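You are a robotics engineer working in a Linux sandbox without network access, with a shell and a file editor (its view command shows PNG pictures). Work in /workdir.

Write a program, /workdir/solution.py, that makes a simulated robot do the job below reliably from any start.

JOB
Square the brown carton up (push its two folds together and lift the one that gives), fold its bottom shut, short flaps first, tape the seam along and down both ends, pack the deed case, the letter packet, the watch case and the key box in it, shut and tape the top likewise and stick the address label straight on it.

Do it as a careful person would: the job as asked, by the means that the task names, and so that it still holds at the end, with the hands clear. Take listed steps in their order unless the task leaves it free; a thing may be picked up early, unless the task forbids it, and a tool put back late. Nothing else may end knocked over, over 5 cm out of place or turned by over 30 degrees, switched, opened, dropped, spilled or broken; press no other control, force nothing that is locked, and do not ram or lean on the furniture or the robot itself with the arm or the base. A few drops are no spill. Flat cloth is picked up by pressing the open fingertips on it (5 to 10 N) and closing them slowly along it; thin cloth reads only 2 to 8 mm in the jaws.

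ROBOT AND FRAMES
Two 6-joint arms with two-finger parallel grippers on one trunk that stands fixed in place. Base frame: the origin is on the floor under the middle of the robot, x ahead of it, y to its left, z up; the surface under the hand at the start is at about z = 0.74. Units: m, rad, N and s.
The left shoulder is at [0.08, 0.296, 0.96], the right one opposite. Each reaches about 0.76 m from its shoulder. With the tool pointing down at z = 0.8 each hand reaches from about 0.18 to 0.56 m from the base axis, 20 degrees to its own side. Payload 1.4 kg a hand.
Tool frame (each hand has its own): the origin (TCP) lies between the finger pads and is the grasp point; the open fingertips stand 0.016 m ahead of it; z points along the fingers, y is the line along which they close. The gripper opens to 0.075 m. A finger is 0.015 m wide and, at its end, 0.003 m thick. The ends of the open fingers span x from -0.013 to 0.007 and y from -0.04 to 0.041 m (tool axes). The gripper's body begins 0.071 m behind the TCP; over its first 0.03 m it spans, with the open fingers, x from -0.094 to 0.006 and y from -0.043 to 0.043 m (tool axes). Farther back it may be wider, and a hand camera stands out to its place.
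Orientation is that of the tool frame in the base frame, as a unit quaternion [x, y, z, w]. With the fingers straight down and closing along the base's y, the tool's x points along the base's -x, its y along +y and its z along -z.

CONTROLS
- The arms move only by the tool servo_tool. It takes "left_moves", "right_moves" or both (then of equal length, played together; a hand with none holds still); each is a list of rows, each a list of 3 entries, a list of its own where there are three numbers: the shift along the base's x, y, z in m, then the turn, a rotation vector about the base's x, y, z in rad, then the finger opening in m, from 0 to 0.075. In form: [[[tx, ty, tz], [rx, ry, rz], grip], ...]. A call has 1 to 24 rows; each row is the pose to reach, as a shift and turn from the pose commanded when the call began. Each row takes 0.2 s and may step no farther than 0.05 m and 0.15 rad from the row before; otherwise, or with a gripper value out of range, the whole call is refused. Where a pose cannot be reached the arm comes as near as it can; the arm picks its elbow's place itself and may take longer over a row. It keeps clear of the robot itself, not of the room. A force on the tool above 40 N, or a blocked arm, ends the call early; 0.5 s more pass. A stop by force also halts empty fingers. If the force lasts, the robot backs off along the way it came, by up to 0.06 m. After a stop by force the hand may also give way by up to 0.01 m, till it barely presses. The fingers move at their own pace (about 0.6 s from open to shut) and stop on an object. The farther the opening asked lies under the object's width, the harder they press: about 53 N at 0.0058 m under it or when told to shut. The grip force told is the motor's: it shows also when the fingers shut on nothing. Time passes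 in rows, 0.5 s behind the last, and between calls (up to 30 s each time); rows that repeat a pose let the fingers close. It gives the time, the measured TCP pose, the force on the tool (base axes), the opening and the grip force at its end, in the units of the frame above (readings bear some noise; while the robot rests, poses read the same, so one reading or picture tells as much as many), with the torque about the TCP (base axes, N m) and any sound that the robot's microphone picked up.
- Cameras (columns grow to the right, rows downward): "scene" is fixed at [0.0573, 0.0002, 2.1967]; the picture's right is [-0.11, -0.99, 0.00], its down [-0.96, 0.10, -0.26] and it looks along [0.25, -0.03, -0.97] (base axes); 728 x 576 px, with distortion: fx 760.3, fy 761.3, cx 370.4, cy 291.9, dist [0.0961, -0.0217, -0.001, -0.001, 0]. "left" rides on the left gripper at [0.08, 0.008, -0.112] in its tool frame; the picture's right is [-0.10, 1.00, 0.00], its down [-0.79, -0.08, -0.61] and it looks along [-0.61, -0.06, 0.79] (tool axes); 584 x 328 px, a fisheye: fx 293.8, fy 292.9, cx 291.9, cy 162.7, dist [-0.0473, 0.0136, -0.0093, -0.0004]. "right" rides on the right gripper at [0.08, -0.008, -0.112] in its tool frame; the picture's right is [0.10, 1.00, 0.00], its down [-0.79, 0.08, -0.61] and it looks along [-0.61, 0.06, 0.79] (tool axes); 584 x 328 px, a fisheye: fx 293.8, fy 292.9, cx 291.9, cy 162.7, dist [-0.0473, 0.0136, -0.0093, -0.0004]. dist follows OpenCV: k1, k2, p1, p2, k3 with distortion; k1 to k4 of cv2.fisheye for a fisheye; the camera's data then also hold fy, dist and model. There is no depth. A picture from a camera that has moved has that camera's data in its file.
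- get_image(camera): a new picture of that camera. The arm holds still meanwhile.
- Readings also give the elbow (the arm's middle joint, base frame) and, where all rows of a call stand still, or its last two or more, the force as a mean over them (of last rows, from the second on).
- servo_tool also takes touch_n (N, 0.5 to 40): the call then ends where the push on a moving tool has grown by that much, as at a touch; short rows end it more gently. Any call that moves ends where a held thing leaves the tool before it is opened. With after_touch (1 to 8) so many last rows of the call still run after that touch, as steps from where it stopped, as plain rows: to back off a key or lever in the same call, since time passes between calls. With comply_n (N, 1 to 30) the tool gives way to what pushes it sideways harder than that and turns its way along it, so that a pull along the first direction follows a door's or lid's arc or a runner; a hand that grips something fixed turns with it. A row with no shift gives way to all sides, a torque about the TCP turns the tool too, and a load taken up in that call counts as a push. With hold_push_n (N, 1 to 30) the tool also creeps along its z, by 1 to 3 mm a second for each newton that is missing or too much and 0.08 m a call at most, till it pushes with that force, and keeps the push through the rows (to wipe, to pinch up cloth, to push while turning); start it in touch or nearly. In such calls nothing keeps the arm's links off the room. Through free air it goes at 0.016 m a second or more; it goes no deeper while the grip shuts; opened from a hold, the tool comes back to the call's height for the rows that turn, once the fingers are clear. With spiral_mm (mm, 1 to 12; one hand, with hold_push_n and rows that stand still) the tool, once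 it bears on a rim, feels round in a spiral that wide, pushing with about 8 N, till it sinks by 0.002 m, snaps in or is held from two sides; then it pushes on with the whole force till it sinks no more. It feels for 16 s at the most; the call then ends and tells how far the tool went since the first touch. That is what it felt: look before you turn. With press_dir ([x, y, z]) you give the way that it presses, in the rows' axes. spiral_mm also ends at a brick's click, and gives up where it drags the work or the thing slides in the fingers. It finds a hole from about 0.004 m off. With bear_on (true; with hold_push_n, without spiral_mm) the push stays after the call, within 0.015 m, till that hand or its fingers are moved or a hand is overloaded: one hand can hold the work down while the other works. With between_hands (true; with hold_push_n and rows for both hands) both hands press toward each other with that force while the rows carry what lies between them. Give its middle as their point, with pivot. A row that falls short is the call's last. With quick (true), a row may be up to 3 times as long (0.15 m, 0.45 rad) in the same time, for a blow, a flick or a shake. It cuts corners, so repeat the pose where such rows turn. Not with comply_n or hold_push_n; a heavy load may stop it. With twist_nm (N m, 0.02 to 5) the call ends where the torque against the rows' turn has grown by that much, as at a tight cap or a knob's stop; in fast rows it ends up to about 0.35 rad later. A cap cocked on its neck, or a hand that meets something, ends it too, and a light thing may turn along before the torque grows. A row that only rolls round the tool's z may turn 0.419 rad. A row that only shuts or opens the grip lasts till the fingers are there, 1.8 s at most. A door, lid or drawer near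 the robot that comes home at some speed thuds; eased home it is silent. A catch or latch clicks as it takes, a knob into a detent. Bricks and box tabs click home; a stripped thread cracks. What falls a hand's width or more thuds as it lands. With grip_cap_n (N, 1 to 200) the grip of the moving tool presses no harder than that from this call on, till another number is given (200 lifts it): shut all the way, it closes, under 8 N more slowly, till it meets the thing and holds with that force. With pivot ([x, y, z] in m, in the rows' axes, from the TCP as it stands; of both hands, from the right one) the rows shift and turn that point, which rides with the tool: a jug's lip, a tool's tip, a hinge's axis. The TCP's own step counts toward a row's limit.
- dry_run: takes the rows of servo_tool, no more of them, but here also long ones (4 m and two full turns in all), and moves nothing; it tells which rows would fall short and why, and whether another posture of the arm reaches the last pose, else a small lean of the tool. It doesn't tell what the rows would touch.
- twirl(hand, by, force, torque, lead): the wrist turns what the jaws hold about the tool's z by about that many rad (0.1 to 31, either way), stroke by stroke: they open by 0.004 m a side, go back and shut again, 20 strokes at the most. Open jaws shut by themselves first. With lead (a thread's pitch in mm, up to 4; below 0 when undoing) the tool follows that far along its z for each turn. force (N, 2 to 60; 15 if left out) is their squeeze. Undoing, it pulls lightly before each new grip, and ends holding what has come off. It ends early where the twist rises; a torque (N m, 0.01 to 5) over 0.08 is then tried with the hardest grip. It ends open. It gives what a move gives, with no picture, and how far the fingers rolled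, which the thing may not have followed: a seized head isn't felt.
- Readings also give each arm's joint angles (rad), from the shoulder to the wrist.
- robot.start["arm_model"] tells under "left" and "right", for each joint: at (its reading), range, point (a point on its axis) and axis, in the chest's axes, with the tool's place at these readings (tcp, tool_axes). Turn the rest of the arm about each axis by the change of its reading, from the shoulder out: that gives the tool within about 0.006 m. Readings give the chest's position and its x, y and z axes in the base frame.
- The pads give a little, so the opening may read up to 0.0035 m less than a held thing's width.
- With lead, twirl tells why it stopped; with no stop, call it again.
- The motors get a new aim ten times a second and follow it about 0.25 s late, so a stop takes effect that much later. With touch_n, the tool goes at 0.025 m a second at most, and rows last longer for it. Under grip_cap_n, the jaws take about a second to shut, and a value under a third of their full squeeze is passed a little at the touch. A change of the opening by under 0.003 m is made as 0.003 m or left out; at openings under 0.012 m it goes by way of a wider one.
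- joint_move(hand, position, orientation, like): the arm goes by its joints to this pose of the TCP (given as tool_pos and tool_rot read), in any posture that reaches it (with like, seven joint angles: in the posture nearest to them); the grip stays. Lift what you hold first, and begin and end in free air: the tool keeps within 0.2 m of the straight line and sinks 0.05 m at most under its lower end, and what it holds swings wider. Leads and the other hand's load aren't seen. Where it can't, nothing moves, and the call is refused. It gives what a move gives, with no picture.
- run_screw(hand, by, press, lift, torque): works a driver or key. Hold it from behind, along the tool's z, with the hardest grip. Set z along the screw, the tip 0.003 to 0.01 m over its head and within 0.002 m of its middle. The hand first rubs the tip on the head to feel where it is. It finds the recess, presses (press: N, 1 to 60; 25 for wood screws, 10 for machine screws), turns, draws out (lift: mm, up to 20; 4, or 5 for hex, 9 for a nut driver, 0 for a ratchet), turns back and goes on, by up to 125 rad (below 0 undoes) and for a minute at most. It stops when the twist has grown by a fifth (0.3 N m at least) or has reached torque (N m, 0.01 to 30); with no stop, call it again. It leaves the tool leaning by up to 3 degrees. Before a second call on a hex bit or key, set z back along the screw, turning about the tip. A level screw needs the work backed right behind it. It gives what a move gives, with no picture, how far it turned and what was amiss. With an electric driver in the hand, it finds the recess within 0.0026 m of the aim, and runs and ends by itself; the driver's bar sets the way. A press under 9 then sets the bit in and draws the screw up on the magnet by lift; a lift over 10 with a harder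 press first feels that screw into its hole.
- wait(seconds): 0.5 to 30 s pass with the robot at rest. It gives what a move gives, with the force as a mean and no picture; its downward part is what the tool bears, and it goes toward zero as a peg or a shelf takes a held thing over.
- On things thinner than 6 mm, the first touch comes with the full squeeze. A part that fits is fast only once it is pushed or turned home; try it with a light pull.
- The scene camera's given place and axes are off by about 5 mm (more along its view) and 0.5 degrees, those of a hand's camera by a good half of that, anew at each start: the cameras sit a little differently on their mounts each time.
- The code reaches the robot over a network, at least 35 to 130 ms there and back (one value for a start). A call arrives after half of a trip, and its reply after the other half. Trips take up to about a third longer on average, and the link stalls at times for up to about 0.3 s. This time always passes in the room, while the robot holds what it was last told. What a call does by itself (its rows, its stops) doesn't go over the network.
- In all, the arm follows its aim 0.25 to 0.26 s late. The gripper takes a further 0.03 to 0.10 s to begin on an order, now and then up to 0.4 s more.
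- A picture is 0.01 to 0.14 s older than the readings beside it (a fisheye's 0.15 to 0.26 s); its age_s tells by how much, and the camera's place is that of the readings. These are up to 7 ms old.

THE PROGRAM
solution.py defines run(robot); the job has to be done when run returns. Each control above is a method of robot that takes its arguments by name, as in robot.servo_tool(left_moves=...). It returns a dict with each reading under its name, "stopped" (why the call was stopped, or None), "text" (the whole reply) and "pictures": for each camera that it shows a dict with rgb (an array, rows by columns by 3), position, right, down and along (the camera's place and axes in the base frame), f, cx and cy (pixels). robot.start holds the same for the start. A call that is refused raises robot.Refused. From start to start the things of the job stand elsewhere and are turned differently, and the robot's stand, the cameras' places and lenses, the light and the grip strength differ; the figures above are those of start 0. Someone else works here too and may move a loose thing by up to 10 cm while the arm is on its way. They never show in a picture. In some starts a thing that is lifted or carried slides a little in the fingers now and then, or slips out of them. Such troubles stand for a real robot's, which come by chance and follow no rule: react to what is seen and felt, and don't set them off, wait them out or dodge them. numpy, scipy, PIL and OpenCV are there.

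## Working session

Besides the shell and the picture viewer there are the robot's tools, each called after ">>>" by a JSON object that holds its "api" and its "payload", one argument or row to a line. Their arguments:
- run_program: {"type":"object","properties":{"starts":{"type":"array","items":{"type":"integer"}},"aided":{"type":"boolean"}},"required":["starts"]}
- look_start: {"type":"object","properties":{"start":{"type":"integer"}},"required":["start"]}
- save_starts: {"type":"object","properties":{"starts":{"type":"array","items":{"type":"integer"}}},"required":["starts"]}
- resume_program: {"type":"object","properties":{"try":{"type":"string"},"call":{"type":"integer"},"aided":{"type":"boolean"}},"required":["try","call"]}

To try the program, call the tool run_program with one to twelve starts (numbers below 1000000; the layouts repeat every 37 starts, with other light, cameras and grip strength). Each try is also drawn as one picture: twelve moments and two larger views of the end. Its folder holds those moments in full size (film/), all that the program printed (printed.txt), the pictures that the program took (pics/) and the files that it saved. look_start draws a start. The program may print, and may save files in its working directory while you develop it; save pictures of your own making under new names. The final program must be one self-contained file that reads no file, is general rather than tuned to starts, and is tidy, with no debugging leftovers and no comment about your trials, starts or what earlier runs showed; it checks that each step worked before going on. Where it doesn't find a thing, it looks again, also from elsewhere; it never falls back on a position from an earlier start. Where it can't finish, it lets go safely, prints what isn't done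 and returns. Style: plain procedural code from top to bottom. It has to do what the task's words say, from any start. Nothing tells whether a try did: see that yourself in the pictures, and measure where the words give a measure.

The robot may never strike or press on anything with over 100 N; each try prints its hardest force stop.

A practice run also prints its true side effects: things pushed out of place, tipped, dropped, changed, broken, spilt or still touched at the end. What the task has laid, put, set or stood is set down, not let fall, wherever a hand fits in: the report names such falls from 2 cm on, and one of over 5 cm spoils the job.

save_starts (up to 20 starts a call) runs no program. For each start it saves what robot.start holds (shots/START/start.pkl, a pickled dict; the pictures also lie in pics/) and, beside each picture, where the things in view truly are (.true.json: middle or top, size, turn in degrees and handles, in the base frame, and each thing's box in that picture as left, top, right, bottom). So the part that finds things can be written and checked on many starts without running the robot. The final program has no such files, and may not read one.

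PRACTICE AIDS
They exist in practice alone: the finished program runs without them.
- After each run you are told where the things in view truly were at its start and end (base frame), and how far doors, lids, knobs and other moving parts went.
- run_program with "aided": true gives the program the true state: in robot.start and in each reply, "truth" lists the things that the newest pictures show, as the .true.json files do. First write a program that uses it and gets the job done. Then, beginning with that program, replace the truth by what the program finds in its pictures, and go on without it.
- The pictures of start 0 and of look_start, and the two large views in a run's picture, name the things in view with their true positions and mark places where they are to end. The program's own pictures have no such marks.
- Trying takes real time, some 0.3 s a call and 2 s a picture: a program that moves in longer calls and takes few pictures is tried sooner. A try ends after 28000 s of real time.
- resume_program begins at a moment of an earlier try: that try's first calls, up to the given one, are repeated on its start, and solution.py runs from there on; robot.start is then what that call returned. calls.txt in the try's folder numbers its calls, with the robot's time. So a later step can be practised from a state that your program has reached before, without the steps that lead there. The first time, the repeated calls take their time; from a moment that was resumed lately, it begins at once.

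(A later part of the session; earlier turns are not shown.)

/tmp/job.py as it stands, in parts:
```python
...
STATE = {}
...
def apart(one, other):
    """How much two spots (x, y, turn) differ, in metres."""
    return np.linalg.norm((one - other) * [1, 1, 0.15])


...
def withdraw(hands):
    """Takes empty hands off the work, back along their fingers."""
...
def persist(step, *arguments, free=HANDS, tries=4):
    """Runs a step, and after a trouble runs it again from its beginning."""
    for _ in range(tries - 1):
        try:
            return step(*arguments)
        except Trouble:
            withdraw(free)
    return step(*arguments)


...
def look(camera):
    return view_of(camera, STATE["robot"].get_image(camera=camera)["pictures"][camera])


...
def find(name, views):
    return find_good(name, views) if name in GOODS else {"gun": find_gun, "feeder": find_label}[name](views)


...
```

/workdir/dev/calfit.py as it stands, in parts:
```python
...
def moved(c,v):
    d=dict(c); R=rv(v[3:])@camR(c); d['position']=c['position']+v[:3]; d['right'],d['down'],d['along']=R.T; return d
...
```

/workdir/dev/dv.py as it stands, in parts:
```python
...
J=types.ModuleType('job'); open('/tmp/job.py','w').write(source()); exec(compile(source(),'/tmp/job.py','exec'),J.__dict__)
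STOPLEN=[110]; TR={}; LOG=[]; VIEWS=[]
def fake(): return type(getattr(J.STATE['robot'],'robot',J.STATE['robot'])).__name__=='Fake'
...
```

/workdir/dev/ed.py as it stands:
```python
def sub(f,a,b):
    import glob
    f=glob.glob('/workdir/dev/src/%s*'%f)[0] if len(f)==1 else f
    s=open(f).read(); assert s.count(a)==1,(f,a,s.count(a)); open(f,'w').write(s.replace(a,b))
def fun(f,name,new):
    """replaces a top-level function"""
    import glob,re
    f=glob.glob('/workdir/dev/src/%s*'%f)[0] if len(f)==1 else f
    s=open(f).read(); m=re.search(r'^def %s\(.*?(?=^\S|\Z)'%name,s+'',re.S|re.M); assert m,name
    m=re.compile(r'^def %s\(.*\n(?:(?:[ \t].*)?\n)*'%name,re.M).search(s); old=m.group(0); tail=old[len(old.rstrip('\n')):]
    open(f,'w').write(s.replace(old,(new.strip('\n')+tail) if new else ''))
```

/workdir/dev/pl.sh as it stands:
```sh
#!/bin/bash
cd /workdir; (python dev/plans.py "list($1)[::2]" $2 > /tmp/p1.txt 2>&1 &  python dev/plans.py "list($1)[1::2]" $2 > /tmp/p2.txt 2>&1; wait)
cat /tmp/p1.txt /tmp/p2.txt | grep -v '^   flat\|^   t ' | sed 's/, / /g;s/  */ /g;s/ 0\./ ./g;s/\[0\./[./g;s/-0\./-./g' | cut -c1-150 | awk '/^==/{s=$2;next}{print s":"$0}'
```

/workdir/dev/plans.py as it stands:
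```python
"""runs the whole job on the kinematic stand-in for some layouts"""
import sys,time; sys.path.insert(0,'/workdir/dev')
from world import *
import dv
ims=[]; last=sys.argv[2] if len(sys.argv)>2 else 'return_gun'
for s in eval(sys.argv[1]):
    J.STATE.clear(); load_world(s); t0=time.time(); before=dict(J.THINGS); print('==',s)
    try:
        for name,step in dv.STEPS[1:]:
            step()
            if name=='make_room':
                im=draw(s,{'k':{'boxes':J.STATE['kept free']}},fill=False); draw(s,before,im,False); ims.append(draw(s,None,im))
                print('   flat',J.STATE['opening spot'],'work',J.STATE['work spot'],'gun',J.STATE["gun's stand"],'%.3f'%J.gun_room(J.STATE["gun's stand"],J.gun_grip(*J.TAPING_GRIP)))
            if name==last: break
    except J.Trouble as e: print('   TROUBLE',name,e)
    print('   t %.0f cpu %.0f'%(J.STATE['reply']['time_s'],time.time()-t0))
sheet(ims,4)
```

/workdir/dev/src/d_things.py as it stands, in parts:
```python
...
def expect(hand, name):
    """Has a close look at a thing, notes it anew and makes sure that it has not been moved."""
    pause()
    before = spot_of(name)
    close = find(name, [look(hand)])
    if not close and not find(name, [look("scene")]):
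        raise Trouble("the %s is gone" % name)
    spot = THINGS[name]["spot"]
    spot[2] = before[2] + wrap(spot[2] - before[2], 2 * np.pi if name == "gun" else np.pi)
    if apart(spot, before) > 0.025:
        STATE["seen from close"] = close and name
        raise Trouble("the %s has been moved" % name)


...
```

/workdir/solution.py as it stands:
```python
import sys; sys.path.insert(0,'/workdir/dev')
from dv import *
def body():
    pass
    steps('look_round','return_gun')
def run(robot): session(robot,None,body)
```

View /workdir/v/a.png

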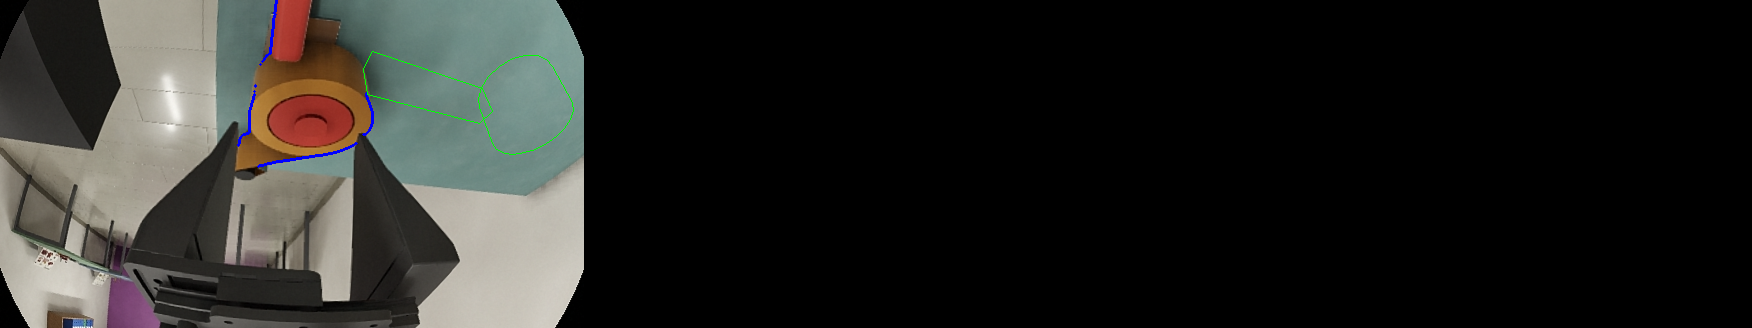

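```bash
cd /workdir && cat > /tmp/e.py <<'E'
import sys; sys.path.insert(0,'/workdir/dev')
from ed import *
sub('d','''    """Has a close look at a thing, notes it anew and makes sure that it has not been moved."""''','''    """Has a close look at a thing, notes it anew and makes sure that it has not been moved.
    What cannot be made out from here has to be found from above at the same spot once more."""''')
sub('d','''    if not close and not find(name, [look("scene")]):
        raise''','''    if not close and not find(name, [look("scene")]) and apart(STATE.pop("missed at", 0), before) > 0.01:
        STATE["missed at"] = before
        raise''')
E
python3 /tmp/e.py; cat dev/src/e_carton.py dev/src/f_flaps.py dev/src/i_label.py; cat dev/solo.sh
```

```text
# ---------------------------------------------------------------- squaring and turning the carton

HALF = np.array([0.051, 0.123, 0.083])
SLACK = 0.75
ONE_END_SHUT, BOTH_ENDS_SHUT = 0.1836, 0.1052
# The carton bottom up, on its side and upright, and where the bottom's tape then shows on an end wall.
TIPPED = [(tube(ONE_END_SHUT), (0, 0.159)), (standing([ONE_END_SHUT, 0.246, 0.166]) - 0.0392 * X, (0.03, 0.083)),
          (tube(ONE_END_SHUT), (0, 0.023))]


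def folds_held(spot, force, angle=0.035, lean=0.7, gap=0.0, above=0.0):
    """Both hands' shut fingers in the folds, when the end walls have risen by an angle."""
    axes, wall = yawed(spot[2]), np.array([0, -np.cos(angle), np.sin(angle)])
    points = {"left": (0.12 + gap) * Y, "right": 0.161 * wall - (0.118 + gap) * Y}
    pushes = {"left": -(force * np.cos(angle) + np.sin(angle)) * Y, "right": -force * wall + np.sin(angle) * Y}
    leans = {"left": -np.interp(angle, [0.9, 1.5], [0.25, 0.6]), "right": lean}
    return {hand: tip_pose(placed(points[hand] + (0.0025 + above + ARM[hand]["felt"]) * Z, spot),
                           axes @ rot(leans[hand] * X) @ DOWN, axes @ pushes[hand]) for hand in HANDS}


def raise_walls():
    """Pushes the lying carton's folds together and lifts the right one till the end walls stand upright."""
    spot = spot_of("carton")
    set_opening(HANDS, 0)
    travel(folds_held(spot, 0, gap=0.016, above=0.05))
    expect_carton()
    risen = find_carton(lying, ("scene", "right"), angles=(0.035, 0.3, 0.6))
    risen, spot = risen if risen and risen > 0.08 else 0.035, spot_of("carton")
    feel_table(folds_held(spot, 0, 0, gap=0.016, above=-0.0015))
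    move(together([folds_held(spot, 0, risen, gap=0.016, above=0.005), folds_held(spot, 0, risen, gap=0.005)]), 0.006)
    angles = np.r_[[risen] * 6, np.linspace(risen, risen + 0.165, 5)[1:], np.linspace(risen + 0.165, np.pi / 2, 16)[1:]]
    forces = np.interp(angles + 2 * risen, [0.27, 0.36, 0.67], [16, 12, 6]) * np.minimum(1, np.arange(1, 26) / 6)
    play(together([folds_held(spot, force, angle) for force, angle in zip(forces, angles)]))
    move({"left": [folds_held(spot, 0, np.pi / 2, gap=gap, above=above)["left"][:2]
                   for gap, above in ((0.013, 0.006), (0.025, 0.06), (0.07, 0.14))]}, 0.02)
    if not find_carton(lying(np.pi / 2)) or apart(spot_of("carton"), spot) > 0.025:
        raise Trouble("the carton's walls have not risen")


def rearing(start, end, up, depth=0.035):
    """The left jaws on the back wall's bottom flap, while the carton sags and rears up on its far end from spot to spot."""
    share = np.interp(up, [0.5, np.pi / 2], [0, 1])
    wall = yawed(np.interp(up, [0, 0.5], [0, SLACK - np.pi / 2])) @ X
    foot = (1 - share) * placed(0.131 * X, start) + share * placed(-0.083 * wall, end) + 0.02 * np.sin(np.pi * share ** 2) * Z
    carton, flap = (yawed(start[2] + share * (end[2] - start[2])) @ rot([0, a - np.pi / 2, 0]) for a in (up, max(up, 0.6)))
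    edge = foot + carton @ (0.16 * wall + [0.003, 0, 0.262])
    return on_flap("left", (edge - flap @ [0.08, 0, 0.08], flap), X, tilt=0.7, reach=0.08 - depth, aside=0.015 - 0.6 * start[1])


def stand_up():
    """Takes the carton by a flap, while the right hand still holds its walls up, and stands it bottom up."""
    start, end = spot_of("carton"), np.array([0.4, -0.03, 0.6])
    set_opening(["left"], 0.06)
    travel({"left": rearing(start, end, 0, -0.025)})
    move({"left": [rearing(start, end, 0)]}, 0.015)
    set_opening(["left"], 0.03)
    leaving = [folds_held(start, 0, 1.5 - 4 * gap, 0.7 - 2 * gap, gap, 0.6 * gap)["right"] for gap in (0.005, 0.05)]
    move({"right": leaving + [tip_pose(placed(np.array([0, -0.3, 0.2]), start), rot(-0.4 * Y) @ rot(0.5 * X) @ DOWN)],
          "left": [rearing(start, end, up) for up in (0.03, 0.2, 0.45)]}, 0.02, jaws={"left": 0})
    pinch(["left"])
    move({"left": [rearing(start, end, up) for up in np.linspace(0.6, np.pi / 2, 10)]}, 0.015, 0.08)
    note("carton", end, open_tube(SLACK))
    set_opening(["left"], 0.05)
    move({"left": [shifted(rearing(start, end, np.pi / 2, -0.03), 0.05 * Y - 0.03 * X)]})


def open_tube(angle):
    return tube(0.262, angle)


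def dragging(hand, start, end, point, tilt, roll=0.0):
    """Poses in which the fingertips press on a point of a thing and draw it from one spot to another."""
    middle, way = placed(point, (start + end) / 2), placed(point, end) - placed(point, start)
    heading = heading_of(hand, middle) - (start[2] + end[2]) / 2

    def at(spot, above, push=(0, 0, 0)):
        tip = placed(point + (above + 0.007 * np.sin(tilt)) * Z, spot)
        return tip_pose(tip, yawed(spot[2] + heading) @ rot([0, -tilt, 0]) @ DOWN @ yawed(roll), push)

    pull = 2 * way / (np.linalg.norm(way) + 0.01) - 6 * Z
    return ([at(start, 0.05), at(start, 0.004), at(start, 0, -6 * Z)] + [at(spot, 0, pull) for spot in np.linspace(start, end, 4)]
            + [at(end, 0, -6 * Z), at(end, 0.004), at(end, 0.05)])


def drag(ways, opening=0.03):
    set_opening(ways, opening)
    travel({hand: way[0] for hand, way in ways.items()})
    move(ways, 0.012, 0.08)


def slide_flat(goal):
    """Draws the lying carton to a spot."""
    points = {"left": np.array([0, 0.06, 0.007]), "right": np.array([0, -0.17, 0.01])}
    for _ in range(4):
        park()
        risen, start = find_lying_carton(look("scene")), spot_of("carton")
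        if apart(start, goal) < (0.017 if risen < 0.3 else 0.04):
            return
        drag({hand: max((dragging(hand, start, goal, points[hand] + x * X, tilt) for tilt in (0, 0.3, 0.55) for x in (-0.04, 0.04)),
                        key=lambda way: min(0.02, room(hand, way, 0.03))) for hand in HANDS})
    raise Trouble("the flat carton did not slide")


def fingertip_way(hand, frames, half, force, stance):
    """A hand's poses as it comes to a wall, bears on it through some frames (middle, axes) and leaves it."""
    s, (lean, tilt) = SIDE[hand], stance
    tool = rot([0, -tilt, 0]) @ rot([-s * lean, 0, 0]) @ DOWN @ yawed(-s * 0.1)

    def at(frame, push, gap=0.0, above=0.0):
        out = s * frame[1][:, 1]
        return tip_pose(frame[0] + out * (half + 0.003 + gap) + above * Z, frame[1] @ tool, -push * out)

    first, last = frames[0], frames[-1]
    return ([at(first, 0, 0.03, 0.04), at(first, 0, 0.015), at(first, 0), at(first, 3)] + [at(frame, force) for frame in frames]
            + [at(last, 0), at(last, 0, 0.015), at(last, 0, 0.03, 0.04)])


def carry_carton(ways, end, body):
    """Takes the carton between both hands' shut fingers, by the roomiest of each hand's ways, to a spot."""
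    ways = {hand: max(some, key=lambda way: min(0.015, room(hand, way[::2] + way[-1:], 0))) for hand, some in ways.items()}
    set_opening(HANDS, 0)
    travel({hand: ways[hand][0] for hand in HANDS})
    expect_carton()
    move(ways, 0.01, 0.07)
    note("carton", end, body)
    locate_carton(body)


def tipping(start, end, heights, toward):
    """Ways for a quarter turn of the carton away from the robot. Its middle has these heights before and after,
    and it is held so far toward the robot that its own weight turns it too."""
    def at(spot, share, above=0.0):
        angle = share * np.pi / 2
        up = heights[0] * np.cos(angle) + (heights[1] + toward) * np.sin(angle) + above
        return placed(np.array([-toward * np.cos(angle), 0, up]), spot), yawed(spot[2]) @ rot(0.3 * share * Y)

    frames = [at(start, 0)] + [at(start, share, 0.025) for share in np.linspace(0, 1, 7)] + [at(end, 1, 0.015), at(end, 1)]
    return {hand: [fingertip_way(hand, frames, HALF[1], 5.5, (0.5, 0.25))] for hand in HANDS}


def turning(start, end, height):
    """Ways for sliding the upright carton from one spot to another."""
    quarters = round((start[2] + end[2]) / np.pi)
    frames = [(placed(height * Z, spot), yawed(spot[2] - quarters * np.pi / 2)) for spot in np.linspace(start, end, 7)]
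    stances = list(itertools.product((0.55, 0.3), (0.85, 1.05, 0.5, 1.2, 0.1)))
    return {hand: [fingertip_way(hand, frames, HALF[1 + quarters % 2], 8, stance) for stance in stances] for hand in HANDS}


def turn_to(goal, height):
    """Slides and turns the shut carton to a spot, stroke by stroke."""
    locate_carton(tube(height))
    for _ in range(7):
        start = spot_of("carton")
        rest = goal[2] - start[2]
        if abs(rest) < 0.1 and np.linalg.norm(goal[:2] - start[:2]) < 0.02:
            return
        stroke = 1.05 - wrap(np.sign(rest) * start[2] + 0.25, np.pi / 2)
        end = goal if abs(rest) < stroke else np.array([STATE["turning x"], goal[1], start[2] + np.sign(rest) * stroke])
        carry_carton(turning(start, end, height - 0.025), end, tube(height))
    raise Trouble("the carton did not turn")


def tape_on_end(x, z):
    """Whether the right hand's camera sees tape at this place of the end wall on its side."""
    middle, axes = top_of(z)
    target = middle + axes @ [x, -HALF[1], 0]
    view = look_from("right", [target + [back, -0.16, up] for up in (0.13, 0.18, 0.23) for back in (0, -0.05, -0.1)], target)
    return bool(view) and share_of(view, "tape", target, axes @ rot([np.pi / 2, 0, 0]), 0.012) > 0.5


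def quarters_tipped(expected):
    """Looks by how many quarter turns the carton has gone over, from bottom up to upright."""
    for quarters in sorted(range(3), key=lambda quarters: abs(quarters - expected)):
        body, tape = TIPPED[quarters]
        if find_carton(body) and tape_on_end(*tape):
            return quarters
    park()
    raise Trouble("it is not to be seen how the carton lies")


def tip_upright(spot):
    """Tips the carton over at a spot, and sets it on the work spot."""
    for _ in range(5):
        quarters = STATE["quarters"] = quarters_tipped(STATE["quarters"])
        if quarters == 2:
            return
        start = spot_of("carton")
        start[2] = wrap(start[2], np.pi)
        end, heights, toward = ((spot, (0.131, 0.083), 0.05), (STATE["work spot"], (0.083, 0.0526), 0.033))[quarters]
        carry_carton(tipping(start, end, heights, toward), end, TIPPED[quarters + 1][0])
        STATE["quarters"] += 1
    raise Trouble("the carton does not tip over")


def turn_over():
    work, x = STATE["work spot"], np.clip(STATE["table edges"][0, 0] + 0.14, 0.405, STATE["turning x"] + 0.02)
    roomy = np.array([x, work[1] - 1.5 * max(0, 0.405 - work[0]), 0])
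    persist(turn_to, roomy + round(spot_of("carton")[2] / np.pi) * np.pi * Z, ONE_END_SHUT)
    STATE["quarters"] = 0
    persist(tip_upright, roomy, tries=5)


# ---------------------------------------------------------------- folding the flaps
# A rim is (middle, axes) of the carton's upper opening: x across it, away from the robot, y along it, z up.
# A flap is named by the direction in which its wall faces.

CARD = 0.0032


def on_flap(hand, rim, side, fold=0.0, lean=0.0, tilt=0.3, opening=CARD, force=0.0, reach=0.05, aside=0.015):
    """The outer finger's tip on the outer face of a flap that is folded in by an angle. The tool leans
    outward across the hinge, and is tilted along it toward its camera's side."""
    camera = -X if side[1] else SIDE[hand] * Y
    along, face = Z * np.cos(fold) - side * np.sin(fold), side * np.cos(fold) + Z * np.sin(fold)
    point = side * [0.08, 0.12, 0] - 0.004 * abs(side[1]) * Z + aside * camera + reach * along + CARD * face
    leaning = rot(lean * np.cross(Z, side))
    axes = leaning @ axes_from(-Z * np.cos(tilt) - camera * np.sin(tilt), camera)
    return tip_pose(rim[0] + rim[1] @ (point - leaning @ side * opening / 2), rim[1] @ axes, rim[1] @ face * -force)


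def astride_short_flaps(rim, angle, **options):
    """Both hands astride the short flaps, when the end walls stand at an angle to the long walls."""
    axes = rim[1] @ yawed(angle - np.pi / 2)
    return {hand: on_flap(hand, (rim[0] + 0.12 * s * (rim[1] - axes)[:, 1], axes), s * Y, **options)
            for hand, s in SIDE.items()}


def on_far_flap(rim, fold, aside=0.093, tilt=1.3):
    """The right jaws round the far long flap, from its end."""
    return on_flap("right", rim, X, fold, -fold, tilt, aside=aside)


def against_near_flap(rim, fold, opening, force=0.0, gap=0.0):
    """The side of the left hand's farther fingertip on the near long flap."""
    pose = on_flap("left", rim, -X, fold, 0.1 + 0.13 * fold, 1.0, -opening, force, 0.062, 0.02)
    return shifted(pose, 0.004 * Z - rim[1] @ X * (gap + 0.005 * np.cos(fold)), pose[2])


def astride_seam(rim, push, above=0.0, back=0.0):
    """The left fingertips on the shut flaps, one on either side of the seam."""
    return tip_pose(rim[0] + rim[1] @ [0, 0.075 + back, above + 0.002], rim[1] @ axes_from(rot(-0.6 * X) @ -Z, Y), rim[1] @ push)


def braced(hand, poses):
    """One hand's poses, while the other hand stays and pushes back as hard."""
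    other = other_hand(hand)
    stay = shifted(ARM[other]["aim"], 0, *ARM[other]["aim"][2:])
    return {hand: poses, other: [shifted(stay, 0, stay[2] * Z - pose[2] * [1, 1, 0]) for pose in poses]}


def lag_of(hand, way=None):
    """How far the point that bears on the work stays behind its aim, in a direction or else in that of its push."""
    aim, true = ARM[hand]["aim"], true_pose(hand)
    return (aim[0] - true[0] + (aim[1] - true[1]) @ ARM[hand]["point"]) @ unit(aim[2] if way is None else way)


def push_flap(hand, pose_at, stages, force):
    """Pushes a flap through stages (fold, opening), harder where the finger lags. Tells the force that it took."""
    for start, end in zip(stages, stages[1:]):
        steps = np.linspace(start, end, 2 + int(10 * (end[0] - start[0])))[1:]
        play(braced(hand, [pose_at(*step, force) for step in steps]), {hand: end[1]})
        while end != stages[-1] and lag_of(hand) > 0.004:
            force += 0.5 + 150 * lag_of(hand)
            if force > 20:
                raise Trouble("a flap does not fold")
            play(braced(hand, [pose_at(*end, force)]))
    return force


def fold_short_flap(hand, rim, end, aside):
    """Bends the flap in between the jaws, opens them and pushes it on with the outer finger."""
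    def pose_at(fold, opening, force):
        return on_flap(hand, rim, SIDE[hand] * Y, fold, np.interp(fold, [0.3, 0.75, 1.57, 2, 3.1], [-0.3, 0, 0.2, 0, -0.25]),
                       np.interp(fold, [0.3, 1.1], [0.3, 0.1]), opening, force + np.interp(fold, [2.5, 3.1], [0, 2]),
                       np.interp(fold, [0.3, 0.6, 1.3, 2.4], [0.05, 0.064, 0.064, 0.042]), aside)

    move({hand: [on_flap(hand, rim, SIDE[hand] * Y, fold, -fold, aside=aside) for fold in np.linspace(0, 0.3, 4)]}, 0.015)
    push_flap(hand, pose_at, [(0.3, 0.014), (0.6, 0.03), (0.9, 0.04), (end, 0.04)], 4.5)


def fold_short_flaps(rim):
    """The right flap is creased far enough to stay down; the left one is held till the far long flap traps it."""
    move({"left": [on_flap("left", rim, Y, -fold, fold) for fold in (0.1, 0.2)]}, 0.015)
    fold_short_flap("right", rim, 3.15, 0.015)
    pause(2)
    play(braced("right", [on_flap("right", rim, -Y, fold, 0.3 - 0.17 * fold, 0.1, 0.04, 0, 0.045) for fold in np.linspace(3, 0.5, 10)]))
    move({"right": [on_flap("right", rim, -Y, 0, 0.3, 0.3, 0.04, reach=0.1),
                    shifted(on_flap("right", rim, -Y, 0, 0.5, 0.3, 0.04, reach=0.08), -0.08 * Y)],
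          "left": [on_flap("left", rim, Y)]})
    set_opening(["right"], OPEN)
    travel({"right": on_far_flap(rim, 0, 0.145, 1.15)})
    move({"right": [on_far_flap(rim, 0)]}, 0.012)
    pinch(["right"])
    set_opening(["left"], 0.014)
    fold_short_flap("left", rim, 1.65, 0.045)
    play({"right": [on_far_flap(rim, fold) for fold in np.linspace(0, 0.75, 9)]})
    move({"left": [on_flap("left", rim, Y, 1.2, 0.3, 0.1, 0.04, 0, 0.065, 0.045),
                   shifted(on_flap("left", rim, Y, 0, 0.5, 0.2, 0.04, reach=0.07, aside=0.04), 0.08 * Y)]})


def fold_long_flaps(rim):
    """Folds the near flap against the hold on the far one, then that one too. The left hand ends holding both down."""
    folds = [fold for fold in np.arange(0.85, 1.36, 0.05) if reach_margin("right", on_far_flap(rim, fold)) > 0.02] or [0.75]
    play({"right": [on_far_flap(rim, fold) for fold in np.linspace(0.75, folds[-1], 6)]})
    set_opening(["left"], 0)
    travel({"left": against_near_flap(rim, 0, 0, gap=0.04)})
    move({"left": [against_near_flap(rim, 0, 0)]}, 0.01)
    ARM["right"]["point"] = TIP + 0.1 * Z
    force = push_flap("left", partial(against_near_flap, rim), [(0, 0), (0.3, 0.013), (0.55, 0.025)], 6)
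    play({"right": [shifted(on_far_flap(rim, fold), 0, ARM["right"]["aim"][2]) for fold in np.linspace(folds[-1], 0.7, 6)]})
    force = push_flap("left", partial(against_near_flap, rim), [(0.55, 0.025), (0.9, 0.04), (1.57, OPEN)], force)
    carry_nothing("right")
    pushing = [shifted(pose, 0.004 * Z, pose[2]) for t in np.linspace(0, 1, 12)
               for pose in [on_flap("right", rim, X, 0.5 + 1.07 * t, 0, 1.0, 0.05, force * t, 0.06, 0.05)]]
    move({"right": [on_far_flap(rim, 0.55), pushing[0]]}, 0.01, jaws={"right": 0.05})
    play(braced("right", pushing))
    STATE["holding push"] = -(2 * force + 2) * Z
    move({"left": [shifted(against_near_flap(rim, 1.57, OPEN), up * Z) for up in (0, 0.02)],
          "right": [shifted(pushing[-1], 0, -1.7 * force * Z)]}, 0.01)
    move({"left": [astride_seam(rim, 0 * Z, 0.025)]}, 0.015, jaws={"left": 0.05})
    move({"left": [astride_seam(rim, 0 * Z), astride_seam(rim, -force * Z)]}, 0.01)
    move({"right": [shifted(pushing[-1], by) for by in (0.01 * Z, 0.05 * Z - 0.08 * Y)],
          "left": [astride_seam(rim, STATE["holding push"])]}, 0.01)


def pinch(hands):
    set_opening(hands, 0)
    if not all(0.0012 < opening_of(hand) < 0.008 for hand in hands):
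        raise Trouble("a flap is not between the fingers")


def take_short_flaps(height, angle):
    rim = top_of(height)
    set_opening(HANDS, 0.05)
    travel(astride_short_flaps(rim, angle, reach=0.1, tilt=0.5))
    expect_carton()
    move(together([astride_short_flaps(rim, angle)]), 0.015)
    pinch(HANDS)


def bring_square(height, angle):
    """Takes the carton by its short flaps to the work spot, and its walls a little past square and back."""
    take_short_flaps(height, angle)
    start, end = spot_of("carton"), STATE["work spot"]
    stages = [*np.linspace([*start[:2], wrap(start[2], np.pi), angle], [*end, 1.57 + 0.25 * (1.57 - angle)], 6),
              [*end, 1.57 + 0.08 * (1.57 - angle)]]
    move(together([astride_short_flaps((placed(height * Z, stage), yawed(stage[2])), stage[3]) for stage in stages]), 0.01, 0.06)
    note("carton", end, tube(height + 0.08))


def square_up():
    """Opens the carton and stands it up, unless it is seen to stand already, and brings its walls square."""
    park()
    if THINGS["carton"]["body"][:, 2].max() < 0.2 or not find_carton(open_tube, angles=(0.6, 1.0, 1.4)):
        slide_flat(STATE["opening spot"])
        raise_walls()
        stand_up()
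    bring_square(0.182, locate_carton(open_tube, (0.6, 1.0, 1.4)))


def shut(height):
    """Folds the flaps of the carton that is held by the short ones, and keeps the left hand on them."""
    rim = top_of(height - CARD / 2)
    fold_short_flaps(rim)
    fold_long_flaps(rim)


def shut_top():
    persist(lambda: bring_square(BOTH_ENDS_SHUT - CARD / 2, locate_carton(tube(ONE_END_SHUT))))
    shut(BOTH_ENDS_SHUT)


# ---------------------------------------------------------------- the label

LABEL_OFF_SEAM = 0.033


def on_label(spot, height, grip, back=0.0, dip=0.0):
    """The tool's pose round the label's free end; grip is (swung to the side, tilted down, side of the camera)."""
    swing, tilt, side = grip
    axes = yawed(spot[2] + swing) @ rot([0, tilt + dip, 0]) @ axes_from(X, side * Y)
    point = placed(np.array([0.016 - LABEL[0] / 2, -0.022 * np.sin(swing), height]), spot)
    return tip_pose(point - back * axes[:, 2], axes)


def label_spot(carton):
    """Where the label belongs: lengthwise on the far long flap."""
    turn = wrap(carton[2], np.pi)
    return np.array([*placed(LABEL_OFF_SEAM * X, [*carton[:2], turn])[:2], turn - np.pi / 2])


def label_poses(grip, carton):
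    """The left hand's poses at the feeder and over the carton."""
    feeder, height = spot_of("feeder"), FEEDER[2] + 0.004
    taking = [on_label(feeder, height + up, grip, back, dip)
              for up, back, dip in ((0, 0.05, 0), (0, 0, 0), (0.008, 0, 0), (0.03, 0, -0.1), (0.06, 0, -0.2), (0.12, 0, -0.25))]
    laying = [on_label(label_spot(carton), BOTH_ENDS_SHUT + up, grip, 0, -0.05) for up in (0.08, 0.008, 0.013)]
    return taking, laying


def pressing(along, force=0.0, above=0.0):
    """The right fingertips side by side on the label."""
    middle, axes = top_of(BOTH_ENDS_SHUT)
    tool = rot(0.3 * rotvec(axes)) @ axes_from(0.6 * Y - 0.8 * Z, -Y)
    return tip_pose(middle + axes @ [LABEL_OFF_SEAM, along, above + 0.002], tool, -force * Z)


def label_choice():
    """The left hand's grip on the label, and the carton's spot, that leave most room."""
    def score(choice):
        (taking, laying), carton = label_poses(*choice), box_round(tube(BOTH_ENDS_SHUT), choice[1])
        free = min(box_gap(*arm_balls("left", pose, 0.03), carton) for pose in taking)
        return min(0.02, free, room("left", taking + laying, 0.03, ["feeder", "carton"])) - 0.03 * apart(choice[1], work)

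    work = STATE["work spot"]
    grips = [(swing, tilt, side) for tilt in (0.4, 0.5) for swing in (0, 0.4, -0.4) for side in (-1, 1)]
    return max(itertools.product(grips, [work + [0, y, turn] for y in (0, -0.05, -0.1) for turn in (0, 0.7)]), key=score)


def label_in_hand():
    pause()
    view, tool = look("left"), true_pose("left")
    return mask_of(view, "white")[near(view, view["rays"], tool[0] + tool[1] @ [0, 0, 0.05], 0.03)].mean() > 0.03


def take_label(grip):
    locate("feeder")
    eyes = [placed(np.array([back, 0, 0.22]), spot_of("feeder")) for back in (-0.17, -0.22, -0.27, -0.12)]
    set_opening(["left"], OPEN)
    if look_from("left", eyes, placed(FEEDER * Z - 0.02 * X, spot_of("feeder"))):
        expect("left", "feeder")
    taking, laying = label_poses(grip, spot_of("carton"))
    set_opening(["left"], 0.03)
    travel({"left": taking[0]})
    move({"left": taking[1:2]}, 0.01)
    set_opening(["left"], 0)
    move({"left": taking[2:]}, 0.005)
    travel({"left": laying[0]}, 0.6)
    if not label_in_hand():
        raise Trouble("the label is not between the fingers")


def stick_label():
    grip, stand = label_choice()
    persist(turn_to, stand + round(spot_of("carton")[2] / np.pi) * np.pi * Z, BOTH_ENDS_SHUT)
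    persist(take_label, grip)
    locate_carton(tube(BOTH_ENDS_SHUT), free=["right"])
    _, laying = label_poses(grip, spot_of("carton"))
    set_opening(["right"], 0.045)
    travel({"right": pressing(-0.1, 0, 0.06)})
    move({"left": laying[:2]}, 0.005)
    move({"right": [pressing(-0.03, 0, 0.01)]}, 0.015)
    move({"right": [pressing(-0.03), pressing(-0.03, 6)]}, 0.004)
    move({"left": laying[2:]}, 0.002, jaws={"left": 0.01})
    back = -unit(laying[2][1] @ Z * [1, 1, 0])
    move({"left": [shifted(laying[2], 0.03 * back)]}, 0.004)
    move({"left": [shifted(laying[2], 0.06 * back + 0.06 * Z)]})
    park(["left"])
    move({"right": [pressing(along, force, above) for along in (-0.03, -0.01, 0.01, 0.03, 0.048, -0.048)
                    for force, above in ((0, 0.006), (0, 0), (6, 0), (12, 0), (12, 0), (0, 0), (0, 0.006))]}, 0.01)
    move({"right": [pressing(-0.1, 0, 0.08)]})
    park()
    locate_carton(tube(BOTH_ENDS_SHUT))
    middle, axes = top_of(BOTH_ENDS_SHUT)
    if share_of(look("scene"), "white", middle + LABEL_OFF_SEAM * axes @ X, axes, (0.025, 0.04)) < 0.35:
        raise Trouble("the label does not lie on the carton")
#!/bin/bash
cd /workdir; cat dev/src/*.py | grep -v '^ *STATE\["fit"\] = ' > solution.py; python -m pyflakes solution.py 2>/dev/null; python -c "import ast;ast.parse(open('solution.py').read())"; wc -l solution.py
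```

```bash
cd /workdir && cat > /tmp/e.py <<'E'
import sys; sys.path.insert(0,'/workdir/dev')
from ed import *
sub('b','''        except Trouble:
            withdraw(free)''','''        except Trouble as trouble:
            print("At %.0f s: trying again, because %s." % (STATE["reply"]["time_s"], trouble))
            withdraw(free)''')
sub('/workdir/dev/dv.py',"STOPLEN=[110]","J.print=lambda *a:None if a[0].startswith('At ') else print(*a)\nSTOPLEN=[110]")
E
python3 /tmp/e.py; dev/pl.sh 'range(37)' make_room | grep 'TROUB\|!!\|WARN' | head; dev/solo.sh
```

```text
2: WARN {('r' 'deed case'): (-.003 0 3)} make_room:2147 move_gun:1694 take_gun:1492
33: WARN {('l' 'feeder'): (-.002 7 8)} ake_room:2143 put_aside:1949 put_on_table:1856 put_good:1847
2196 solution.py
```

>>> {"api": "run_program", "payload": {
  "starts": [145,146,161,166,169,170],
  "aided": false
}}

```text
start 145: the program ran to its end; ended at 1129 s after 647 calls; force stops 0; side effects: none; picture: runs/149_start145/film.png
truly, at the start (base frame, m): deed case middle [0.542, -0.434, 0.758], turned 176.0 degrees; brown carton inside top [0.43, 0.09, 0.823], turned -90.0 degrees; letter packet middle [0.37, 0.304, 0.752], turned -16.0 degrees; watch case middle [0.486, 0.479, 0.756], turned -139.0 degrees; key box middle [0.658, 0.178, 0.753], turned -114.0 degrees; address label middle [0.59, 0.33, 0.815], turned -90.0 degrees; brown carton left bottom flap middle [0.388, 0.13, 0.748], turned to 0.0 degrees (shut 90.0, open 0.0); brown carton front bottom flap middle [0.384, 0.09, 0.742], turned to 0.0 degrees (shut 90.0, open 0.0); brown carton left wall middle [0.475, 0.13, 0.748], turned to 2.0 degrees (shut 90.0, open 0.0); brown carton back bottom flap middle [0.384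, -0.07, 0.751], turned to 0.0 degrees (shut 90.0, open 0.0); brown carton left top flap middle [0.562, 0.13, 0.748], turned to 0.0 degrees (shut 90.0, open 0.0); brown carton back wall middle [0.475, -0.07, 0.751], turned to 178.0 degrees (shut 90.0, open 0.0); brown carton front top flap middle [0.566, 0.09, 0.742], turned to 0.0 degrees (shut 90.0, open 0.0); label feeder middle [0.616, 0.33, 0.777], turned -90.0 degrees; brown carton back top flap middle [0.566, -0.07, 0.751], turned to 0.0 degrees (shut 90.0, open 0.0); red tape gun middle [0.504, -0.298, 0.769], turned 5.0 degrees
truly, at the end (base frame, m): brown carton middle [0.485, -0.002, 0.792], turned -92.0 degrees; address label middle [0.431, -0.003, 0.845], turned 179.0 degrees
truly, parts that move: brown carton left bottom flap turns from 90 (shut) to 0 (open) degrees: 0 at the start, -11.6 to 98.2 on the way, 89.7 at the end; brown carton front bottom flap turns from 90 (shut) to 0 (open) degrees: 0 at the start, -1 to 90.3 on the way, 90 at the end; brown carton left wall turns from 90 (shut) to 0 (open) degrees: 2 at the start, 2 to 92.3 on the way, 88.3 at the end; brown carton back bottom flap turns from 90 (shut) to 0 (open) degrees: 0 at the start, -3.1 to 90.4 on the way, 90 at the end; brown carton left top flap turns from 90 (shut) to 0 (open) degrees: 0 at the start, -1.1 to 172 on the way, 100 at the end; brown carton back wall turns from 90 (shut) to 0 (open) degrees: 178 at the start, 87.7 to 178 on the way, 91.7 at the end; brown carton front top flap turns from 90 (shut) to 0 (open) degrees: 0 at the start, -3.8 to 90.3 on the way, 90.3 at the end; brown carton back top flap turns from 90 (shut) to 0 (open) degrees: 0 at the start, -1 to 90.3 on the way, 90.3 at the end
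The carton is packed, taped and labelled.

start 146: the program ran to its end; ended at 1190 s after 703 calls; force stops 0; side effects: none; picture: runs/149_start146/film.png
truly, at the start (base frame, m): brown carton middle [0.425, -0.01, 0.742], turned -90.0 degrees; deed case middle [0.458, -0.566, 0.758], turned 143.0 degrees; brown carton inside top [0.38, -0.01, 0.823], turned -90.0 degrees; letter packet middle [0.309, 0.277, 0.752], turned -116.0 degrees; watch case middle [0.428, 0.403, 0.756], turned -21.0 degrees; key box middle [0.417, 0.224, 0.753], turned -23.0 degrees; address label middle [0.54, 0.23, 0.815], turned -90.0 degrees; brown carton back bottom flap middle [0.334, -0.17, 0.751], turned to 0.0 degrees (shut 90.0, open 0.0); brown carton front bottom flap middle [0.334, -0.01, 0.742], turned to 0.0 degrees (shut 90.0, open 0.0); brown carton back wall middle [0.425, -0.17, 0.751], turned to 178.0 degrees (shut 90.0, open 0.0); brown carton left bottom flap middle [0.338, 0.03, 0.748], turned to 0.0 degrees (shut 90.0, open 0.0); brown carton left wall middle [0.425, 0.03, 0.748], turned to 2.0 degrees (shut 90.0, open 0.0); label feeder middle [0.566, 0.23, 0.777], turned -90.0 degrees; brown carton back top flap middle [0.516, -0.17, 0.751], turned to 0.0 degrees (shut 90.0, open 0.0); brown carton front top flap middle [0.516, -0.01, 0.742], turned to 0.0 degrees (shut 90.0, open 0.0); brown carton left top flap middle [0.512, 0.03, 0.748], turned to 0.0 degrees (shut 90.0, open 0.0)
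truly, at the end (base frame, m): brown carton middle [0.493, -0.051, 0.792], turned -90.0 degrees; address label middle [0.445, -0.061, 0.845], turned -178.0 degrees; red tape gun middle [0.451, -0.402, 0.769], turned 5.0 degrees
truly, parts that move: brown carton back bottom flap turns from 90 (shut) to 0 (open) degrees: 0 at the start, -2.7 to 90.3 on the way, 90 at the end; brown carton front bottom flap turns from 90 (shut) to 0 (open) degrees: 0 at the start, -0.5 to 90.3 on the way, 90.2 at the end; brown carton back wall turns from 90 (shut) to 0 (open) degrees: 178 at the start, 87.7 to 178 on the way, 92.4 at the end; brown carton left bottom flap turns from 90 (shut) to 0 (open) degrees: 0 at the start, -10.7 to 97.4 on the way, 89.7 at the end; brown carton left wall turns from 90 (shut) to 0 (open) degrees: 2 at the start, 2 to 92.3 on the way, 87.6 at the end; brown carton back top flap turns from 90 (shut) to 0 (open) degrees: 0 at the start, -0.6 to 90.3 on the way, 90.3 at the end; brown carton front top flap turns from 90 (shut) to 0 (open) degrees: 0 at the start, -2.1 to 90.3 on the way, 90.3 at the end; brown carton left top flap turns from 90 (shut) to 0 (open) degrees: 0 at the start, -0.9 to 172 on the way, 100.4 at the end
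At 153 s: trying again, because the gun has been moved.
At 168 s: trying again, because the deed case is gone.
At 588 s: trying again, because the deed case has been moved.
At 604 s: trying again, because the deed case has been moved.
At 625 s: trying again, because the deed case is gone.
The carton is packed, taped and labelled.

start 161: the program ran to its end; ended at 1120 s after 634 calls; force stops 0; side effects: none; picture: runs/149_start161/film.png
truly, at the start (base frame, m): brown carton middle [0.375, 0.09, 0.742], turned -90.0 degrees; deed case middle [0.414, -0.474, 0.758], turned 164.0 degrees; brown carton inside top [0.33, 0.09, 0.823], turned -90.0 degrees; letter packet middle [0.263, 0.28, 0.752], turned -104.0 degrees; watch case middle [0.343, 0.493, 0.756], turned 81.0 degrees; key box middle [0.371, 0.263, 0.753], turned -87.0 degrees; address label middle [0.49, 0.33, 0.815], turned -90.0 degrees; brown carton back bottom flap middle [0.284, -0.07, 0.751], turned to 0.0 degrees (shut 90.0, open 0.0); brown carton back wall middle [0.375, -0.07, 0.751], turned to 178.0 degrees (shut 90.0, open 0.0); brown carton front bottom flap middle [0.284, 0.09, 0.742], turned to 0.0 degrees (shut 90.0, open 0.0); label feeder middle [0.516, 0.33, 0.777], turned -90.0 degrees; brown carton left bottom flap middle [0.288, 0.13, 0.748], turned to 0.0 degrees (shut 90.0, open 0.0); brown carton left wall middle [0.375, 0.13, 0.748], turned to 2.0 degrees (shut 90.0, open 0.0); brown carton back top flap middle [0.466, -0.07, 0.751], turned to 0.0 degrees (shut 90.0, open 0.0); brown carton front top flap middle [0.466, 0.09, 0.742], turned to 0.0 degrees (shut 90.0, open 0.0); brown carton left top flap middle [0.462, 0.13, 0.748], turned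 to 0.0 degrees (shut 90.0, open 0.0)
truly, at the end (base frame, m): brown carton middle [0.498, -0.047, 0.792], turned -90.0 degrees; address label middle [0.452, -0.045, 0.845], turned -175.0 degrees; red tape gun middle [0.4, -0.301, 0.769], turned 5.0 degrees
truly, parts that move: brown carton back bottom flap turns from 90 (shut) to 0 (open) degrees: 0 at the start, -2.8 to 90.3 on the way, 90 at the end; brown carton back wall turns from 90 (shut) to 0 (open) degrees: 178 at the start, 86.8 to 178 on the way, 91.8 at the end; brown carton front bottom flap turns from 90 (shut) to 0 (open) degrees: 0 at the start, -0.5 to 90.3 on the way, 90 at the end; brown carton left bottom flap turns from 90 (shut) to 0 (open) degrees: 0 at the start, -11.8 to 96.6 on the way, 89.7 at the end; brown carton left wall turns from 90 (shut) to 0 (open) degrees: 2 at the start, 2 to 93.2 on the way, 88.2 at the end; brown carton back top flap turns from 90 (shut) to 0 (open) degrees: 0 at the start, -0.7 to 90.4 on the way, 90.2 at the end; brown carton front top flap turns from 90 (shut) to 0 (open) degrees: 0 at the start, -3.6 to 90.3 on the way, 90.2 at the end; brown carton left top flap turns from 90 (shut) to 0 (open) degrees: 0 at the start, -1 to 99.9 on the way, 99.8 at the end
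At 199 s: trying again, because the table is not to be felt.
The carton is packed, taped and labelled.

start 166: the program ran to its end; ended at 1173 s after 700 calls; force stops 0; side effects: none; picture: runs/149_start166/film.png
truly, at the start (base frame, m): brown carton middle [0.525, 0.09, 0.742], turned -90.0 degrees; deed case middle [0.543, -0.485, 0.758], turned -86.0 degrees; brown carton inside top [0.48, 0.09, 0.823], turned -90.0 degrees; letter packet middle [0.491, 0.433, 0.752], turned 66.0 degrees; watch case middle [0.616, 0.445, 0.756], turned -100.0 degrees; key box middle [0.392, 0.331, 0.753], turned -172.0 degrees; address label middle [0.64, 0.33, 0.815], turned -90.0 degrees; red tape gun middle [0.554, -0.298, 0.769], turned 5.0 degrees; brown carton right bottom flap middle [0.438, -0.11, 0.745], turned to -0.0 degrees (shut 90.0, open 0.0); brown carton back bottom flap middle [0.434, -0.07, 0.751], turned to 0.0 degrees (shut 90.0, open 0.0); brown carton back wall middle [0.525, -0.07, 0.751], turned to 178.0 degrees (shut 90.0, open 0.0)
truly, at the end (base frame, m): brown carton middle [0.501, 0.031, 0.792], turned -91.0 degrees; address label middle [0.451, 0.022, 0.845], turned -179.0 degrees
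truly, parts that move: brown carton right bottom flap turns from 90 (shut) to 0 (open) degrees: -0 at the start, -0 to 172 on the way, 89.7 at the end; brown carton back bottom flap turns from 90 (shut) to 0 (open) degrees: 0 at the start, -3.1 to 90.3 on the way, 90 at the end; brown carton back wall turns from 90 (shut) to 0 (open) degrees: 178 at the start, 87.4 to 178 on the way, 92.3 at the end; brown carton left bottom flap turns from 90 (shut) to 0 (open) degrees: 0 at the start, -11.7 to 100.1 on the way, 89.7 at the end; brown carton front bottom flap turns from 90 (shut) to 0 (open) degrees: 0 at the start, -0.9 to 90.3 on the way, 90 at the end; brown carton left wall turns from 90 (shut) to 0 (open) degrees: 2 at the start, 2 to 92.6 on the way, 87.7 at the end; brown carton left top flap turns from 90 (shut) to 0 (open) degrees: 0 at the start, -1.1 to 172 on the way, 99.6 at the end; brown carton front top flap turns from 90 (shut) to 0 (open) degrees: 0 at the start, -5.4 to 90.4 on the way, 90.3 at the end
At 491 s: trying again, because the deed case is not rightly between the fingers.
At 519 s: trying again, because the deed case is not rightly between the fingers.
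At 546 s: trying again, because the deed case is not rightly between the fingers.
At 572 s: trying again, because the deed case is not rightly between the fingers.
At 600 s: trying again, because the deed case is not rightly between the fingers.
At 620 s: trying again, because the deed case is gone.
The carton is packed, taped and labelled.

start 169: the program ran to its end; ended at 1071 s after 582 calls; force stops 0; side effects: none; picture: runs/149_start169/film.png
truly, at the start (base frame, m): deed case middle [0.409, -0.421, 0.758], turned 107.0 degrees; brown carton inside top [0.43, 0.14, 0.823], turned -90.0 degrees; letter packet middle [0.392, 0.378, 0.752], turned -87.0 degrees; watch case middle [0.486, 0.521, 0.756], turned -169.0 degrees; key box middle [0.476, 0.309, 0.753], turned 27.0 degrees; address label middle [0.59, 0.38, 0.815], turned -90.0 degrees; brown carton left bottom flap middle [0.388, 0.18, 0.748], turned to 0.0 degrees (shut 90.0, open 0.0); brown carton back bottom flap middle [0.384, -0.02, 0.751], turned to 0.0 degrees (shut 90.0, open 0.0); brown carton front bottom flap middle [0.384, 0.14, 0.742], turned to 0.0 degrees (shut 90.0, open 0.0); brown carton left wall middle [0.475, 0.18, 0.748], turned to 2.0 degrees (shut 90.0, open 0.0); brown carton back wall middle [0.475, -0.02, 0.751], turned to 178.0 degrees (shut 90.0, open 0.0); brown carton left top flap middle [0.562, 0.18, 0.748], turned to 0.0 degrees (shut 90.0, open 0.0); label feeder middle [0.616, 0.38, 0.777], turned -90.0 degrees; brown carton front top flap middle [0.566, 0.14, 0.742], turned to 0.0 degrees (shut 90.0, open 0.0); brown carton back top flap middle [0.566, -0.02, 0.751], turned to 0.0 degrees (shut 90.0, open 0.0); red tape gun middle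 [0.504, -0.248, 0.769], turned 5.0 degrees
truly, at the end (base frame, m): brown carton middle [0.478, 0.005, 0.792], turned -90.0 degrees; address label middle [0.429, 0.005, 0.845], turned -179.0 degrees
truly, parts that move: brown carton left bottom flap turns from 90 (shut) to 0 (open) degrees: 0 at the start, -11 to 96.3 on the way, 89.7 at the end; brown carton back bottom flap turns from 90 (shut) to 0 (open) degrees: 0 at the start, -2.8 to 90.3 on the way, 90 at the end; brown carton front bottom flap turns from 90 (shut) to 0 (open) degrees: 0 at the start, -0.5 to 90.3 on the way, 90 at the end; brown carton left wall turns from 90 (shut) to 0 (open) degrees: 2 at the start, 2 to 92.3 on the way, 88.1 at the end; brown carton back wall turns from 90 (shut) to 0 (open) degrees: 178 at the start, 87.7 to 178 on the way, 91.9 at the end; brown carton left top flap turns from 90 (shut) to 0 (open) degrees: 0 at the start, -1 to 172 on the way, 100.1 at the end; brown carton front top flap turns from 90 (shut) to 0 (open) degrees: 0 at the start, -3.2 to 90.3 on the way, 90.3 at the end; brown carton back top flap turns from 90 (shut) to 0 (open) degrees: 0 at the start, -1.9 to 90.3 on the way, 90.2 at the end
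At 604 s: trying again, because a thing has slipped out of the left hand.
The carton is packed, taped and labelled.

start 170: the program ran to its end; ended at 700 s after 436 calls; force stops 0; side effects: none; picture: runs/149_start170/film.png
truly, at the start (base frame, m): brown carton middle [0.352, 0.22, 0.742], turned -75.0 degrees; deed case middle [0.419, -0.409, 0.758], turned -120.0 degrees; brown carton inside top [0.309, 0.209, 0.823], turned -75.0 degrees; letter packet middle [0.258, 0.456, 0.752], turned -100.0 degrees; watch case middle [0.403, 0.448, 0.756], turned 68.0 degrees; key box middle [0.563, 0.284, 0.753], turned 96.0 degrees; address label middle [0.506, 0.457, 0.815], turned -98.0 degrees; brown carton back bottom flap middle [0.306, 0.042, 0.751], turned to 0.0 degrees (shut 90.0, open 0.0); brown carton back wall middle [0.394, 0.066, 0.751], turned to 178.0 degrees (shut 90.0, open 0.0); brown carton left wall middle [0.341, 0.259, 0.748], turned to 2.0 degrees (shut 90.0, open 0.0); brown carton left top flap middle [0.425, 0.282, 0.748], turned to 0.0 degrees (shut 90.0, open 0.0); brown carton left bottom flap middle [0.257, 0.236, 0.748], turned to 0.0 degrees (shut 90.0, open 0.0); brown carton front bottom flap middle [0.264, 0.196, 0.742], turned to 0.0 degrees (shut 90.0, open 0.0); brown carton front top flap middle [0.44, 0.245, 0.742], turned to 0.0 degrees (shut 90.0, open 0.0); brown carton back top flap middle [0.483, 0.091, 0.751], turned to 0.0 degrees (shut 90.0, open 0.0); red tape gun middle [0.392, -0.187, 0.769], turned -7.0 degrees
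truly, at the end (base frame, m): brown carton middle [0.306, -0.003, 0.792], turned 89.0 degrees; deed case middle [0.423, -0.411, 0.758], turned -116.0 degrees; brown carton inside top [0.388, -0.005, 0.748], turned 89.0 degrees; letter packet middle [0.258, 0.456, 0.752], turned -100.0 degrees; watch case middle [0.403, 0.448, 0.756], turned 68.0 degrees; key box middle [0.559, 0.292, 0.753], turned 95.0 degrees; address label middle [0.506, 0.457, 0.815], turned -98.0 degrees
truly, parts that move: brown carton back bottom flap turns from 90 (shut) to 0 (open) degrees: 0 at the start, -3.2 to 90.6 on the way, 90.3 at the end; brown carton back wall turns from 90 (shut) to 0 (open) degrees: 178 at the start, 87.4 to 178 on the way, 91.8 at the end; brown carton left wall turns from 90 (shut) to 0 (open) degrees: 2 at the start, 2 to 92.6 on the way, 88.2 at the end; brown carton left top flap turns from 90 (shut) to 0 (open) degrees: 0 at the start, -1.1 to 0 on the way, -1 at the end; brown carton left bottom flap turns from 90 (shut) to 0 (open) degrees: 0 at the start, -12 to 104.8 on the way, 90 at the end; brown carton front bottom flap turns from 90 (shut) to 0 (open) degrees: 0 at the start, -0.4 to 90.4 on the way, 90.3 at the end; brown carton front top flap turns from 90 (shut) to 0 (open) degrees: 0 at the start, -14.9 to 3.6 on the way, 1.2 at the end; brown carton back top flap turns from 90 (shut) to 0 (open) degrees: 0 at the start, 0 to 11 on the way, 2.4 at the end
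At 561 s: trying again, because the deed case is not rightly between the fingers.
At 582 s: trying again, because the deed case is not rightly between the fingers.
At 604 s: trying again, because the deed case is not rightly between the fingers.
At 626 s: trying again, because the deed case is not rightly between the fingers.
At 647 s: trying again, because the deed case is not rightly between the fingers.
At 668 s: trying again, because the deed case is not rightly between the fingers.
Stopped because the deed case is not rightly between the fingers. Not done: pack the goods, fold the top shut, tape the top, stick the label on, put the tape gun back.
```

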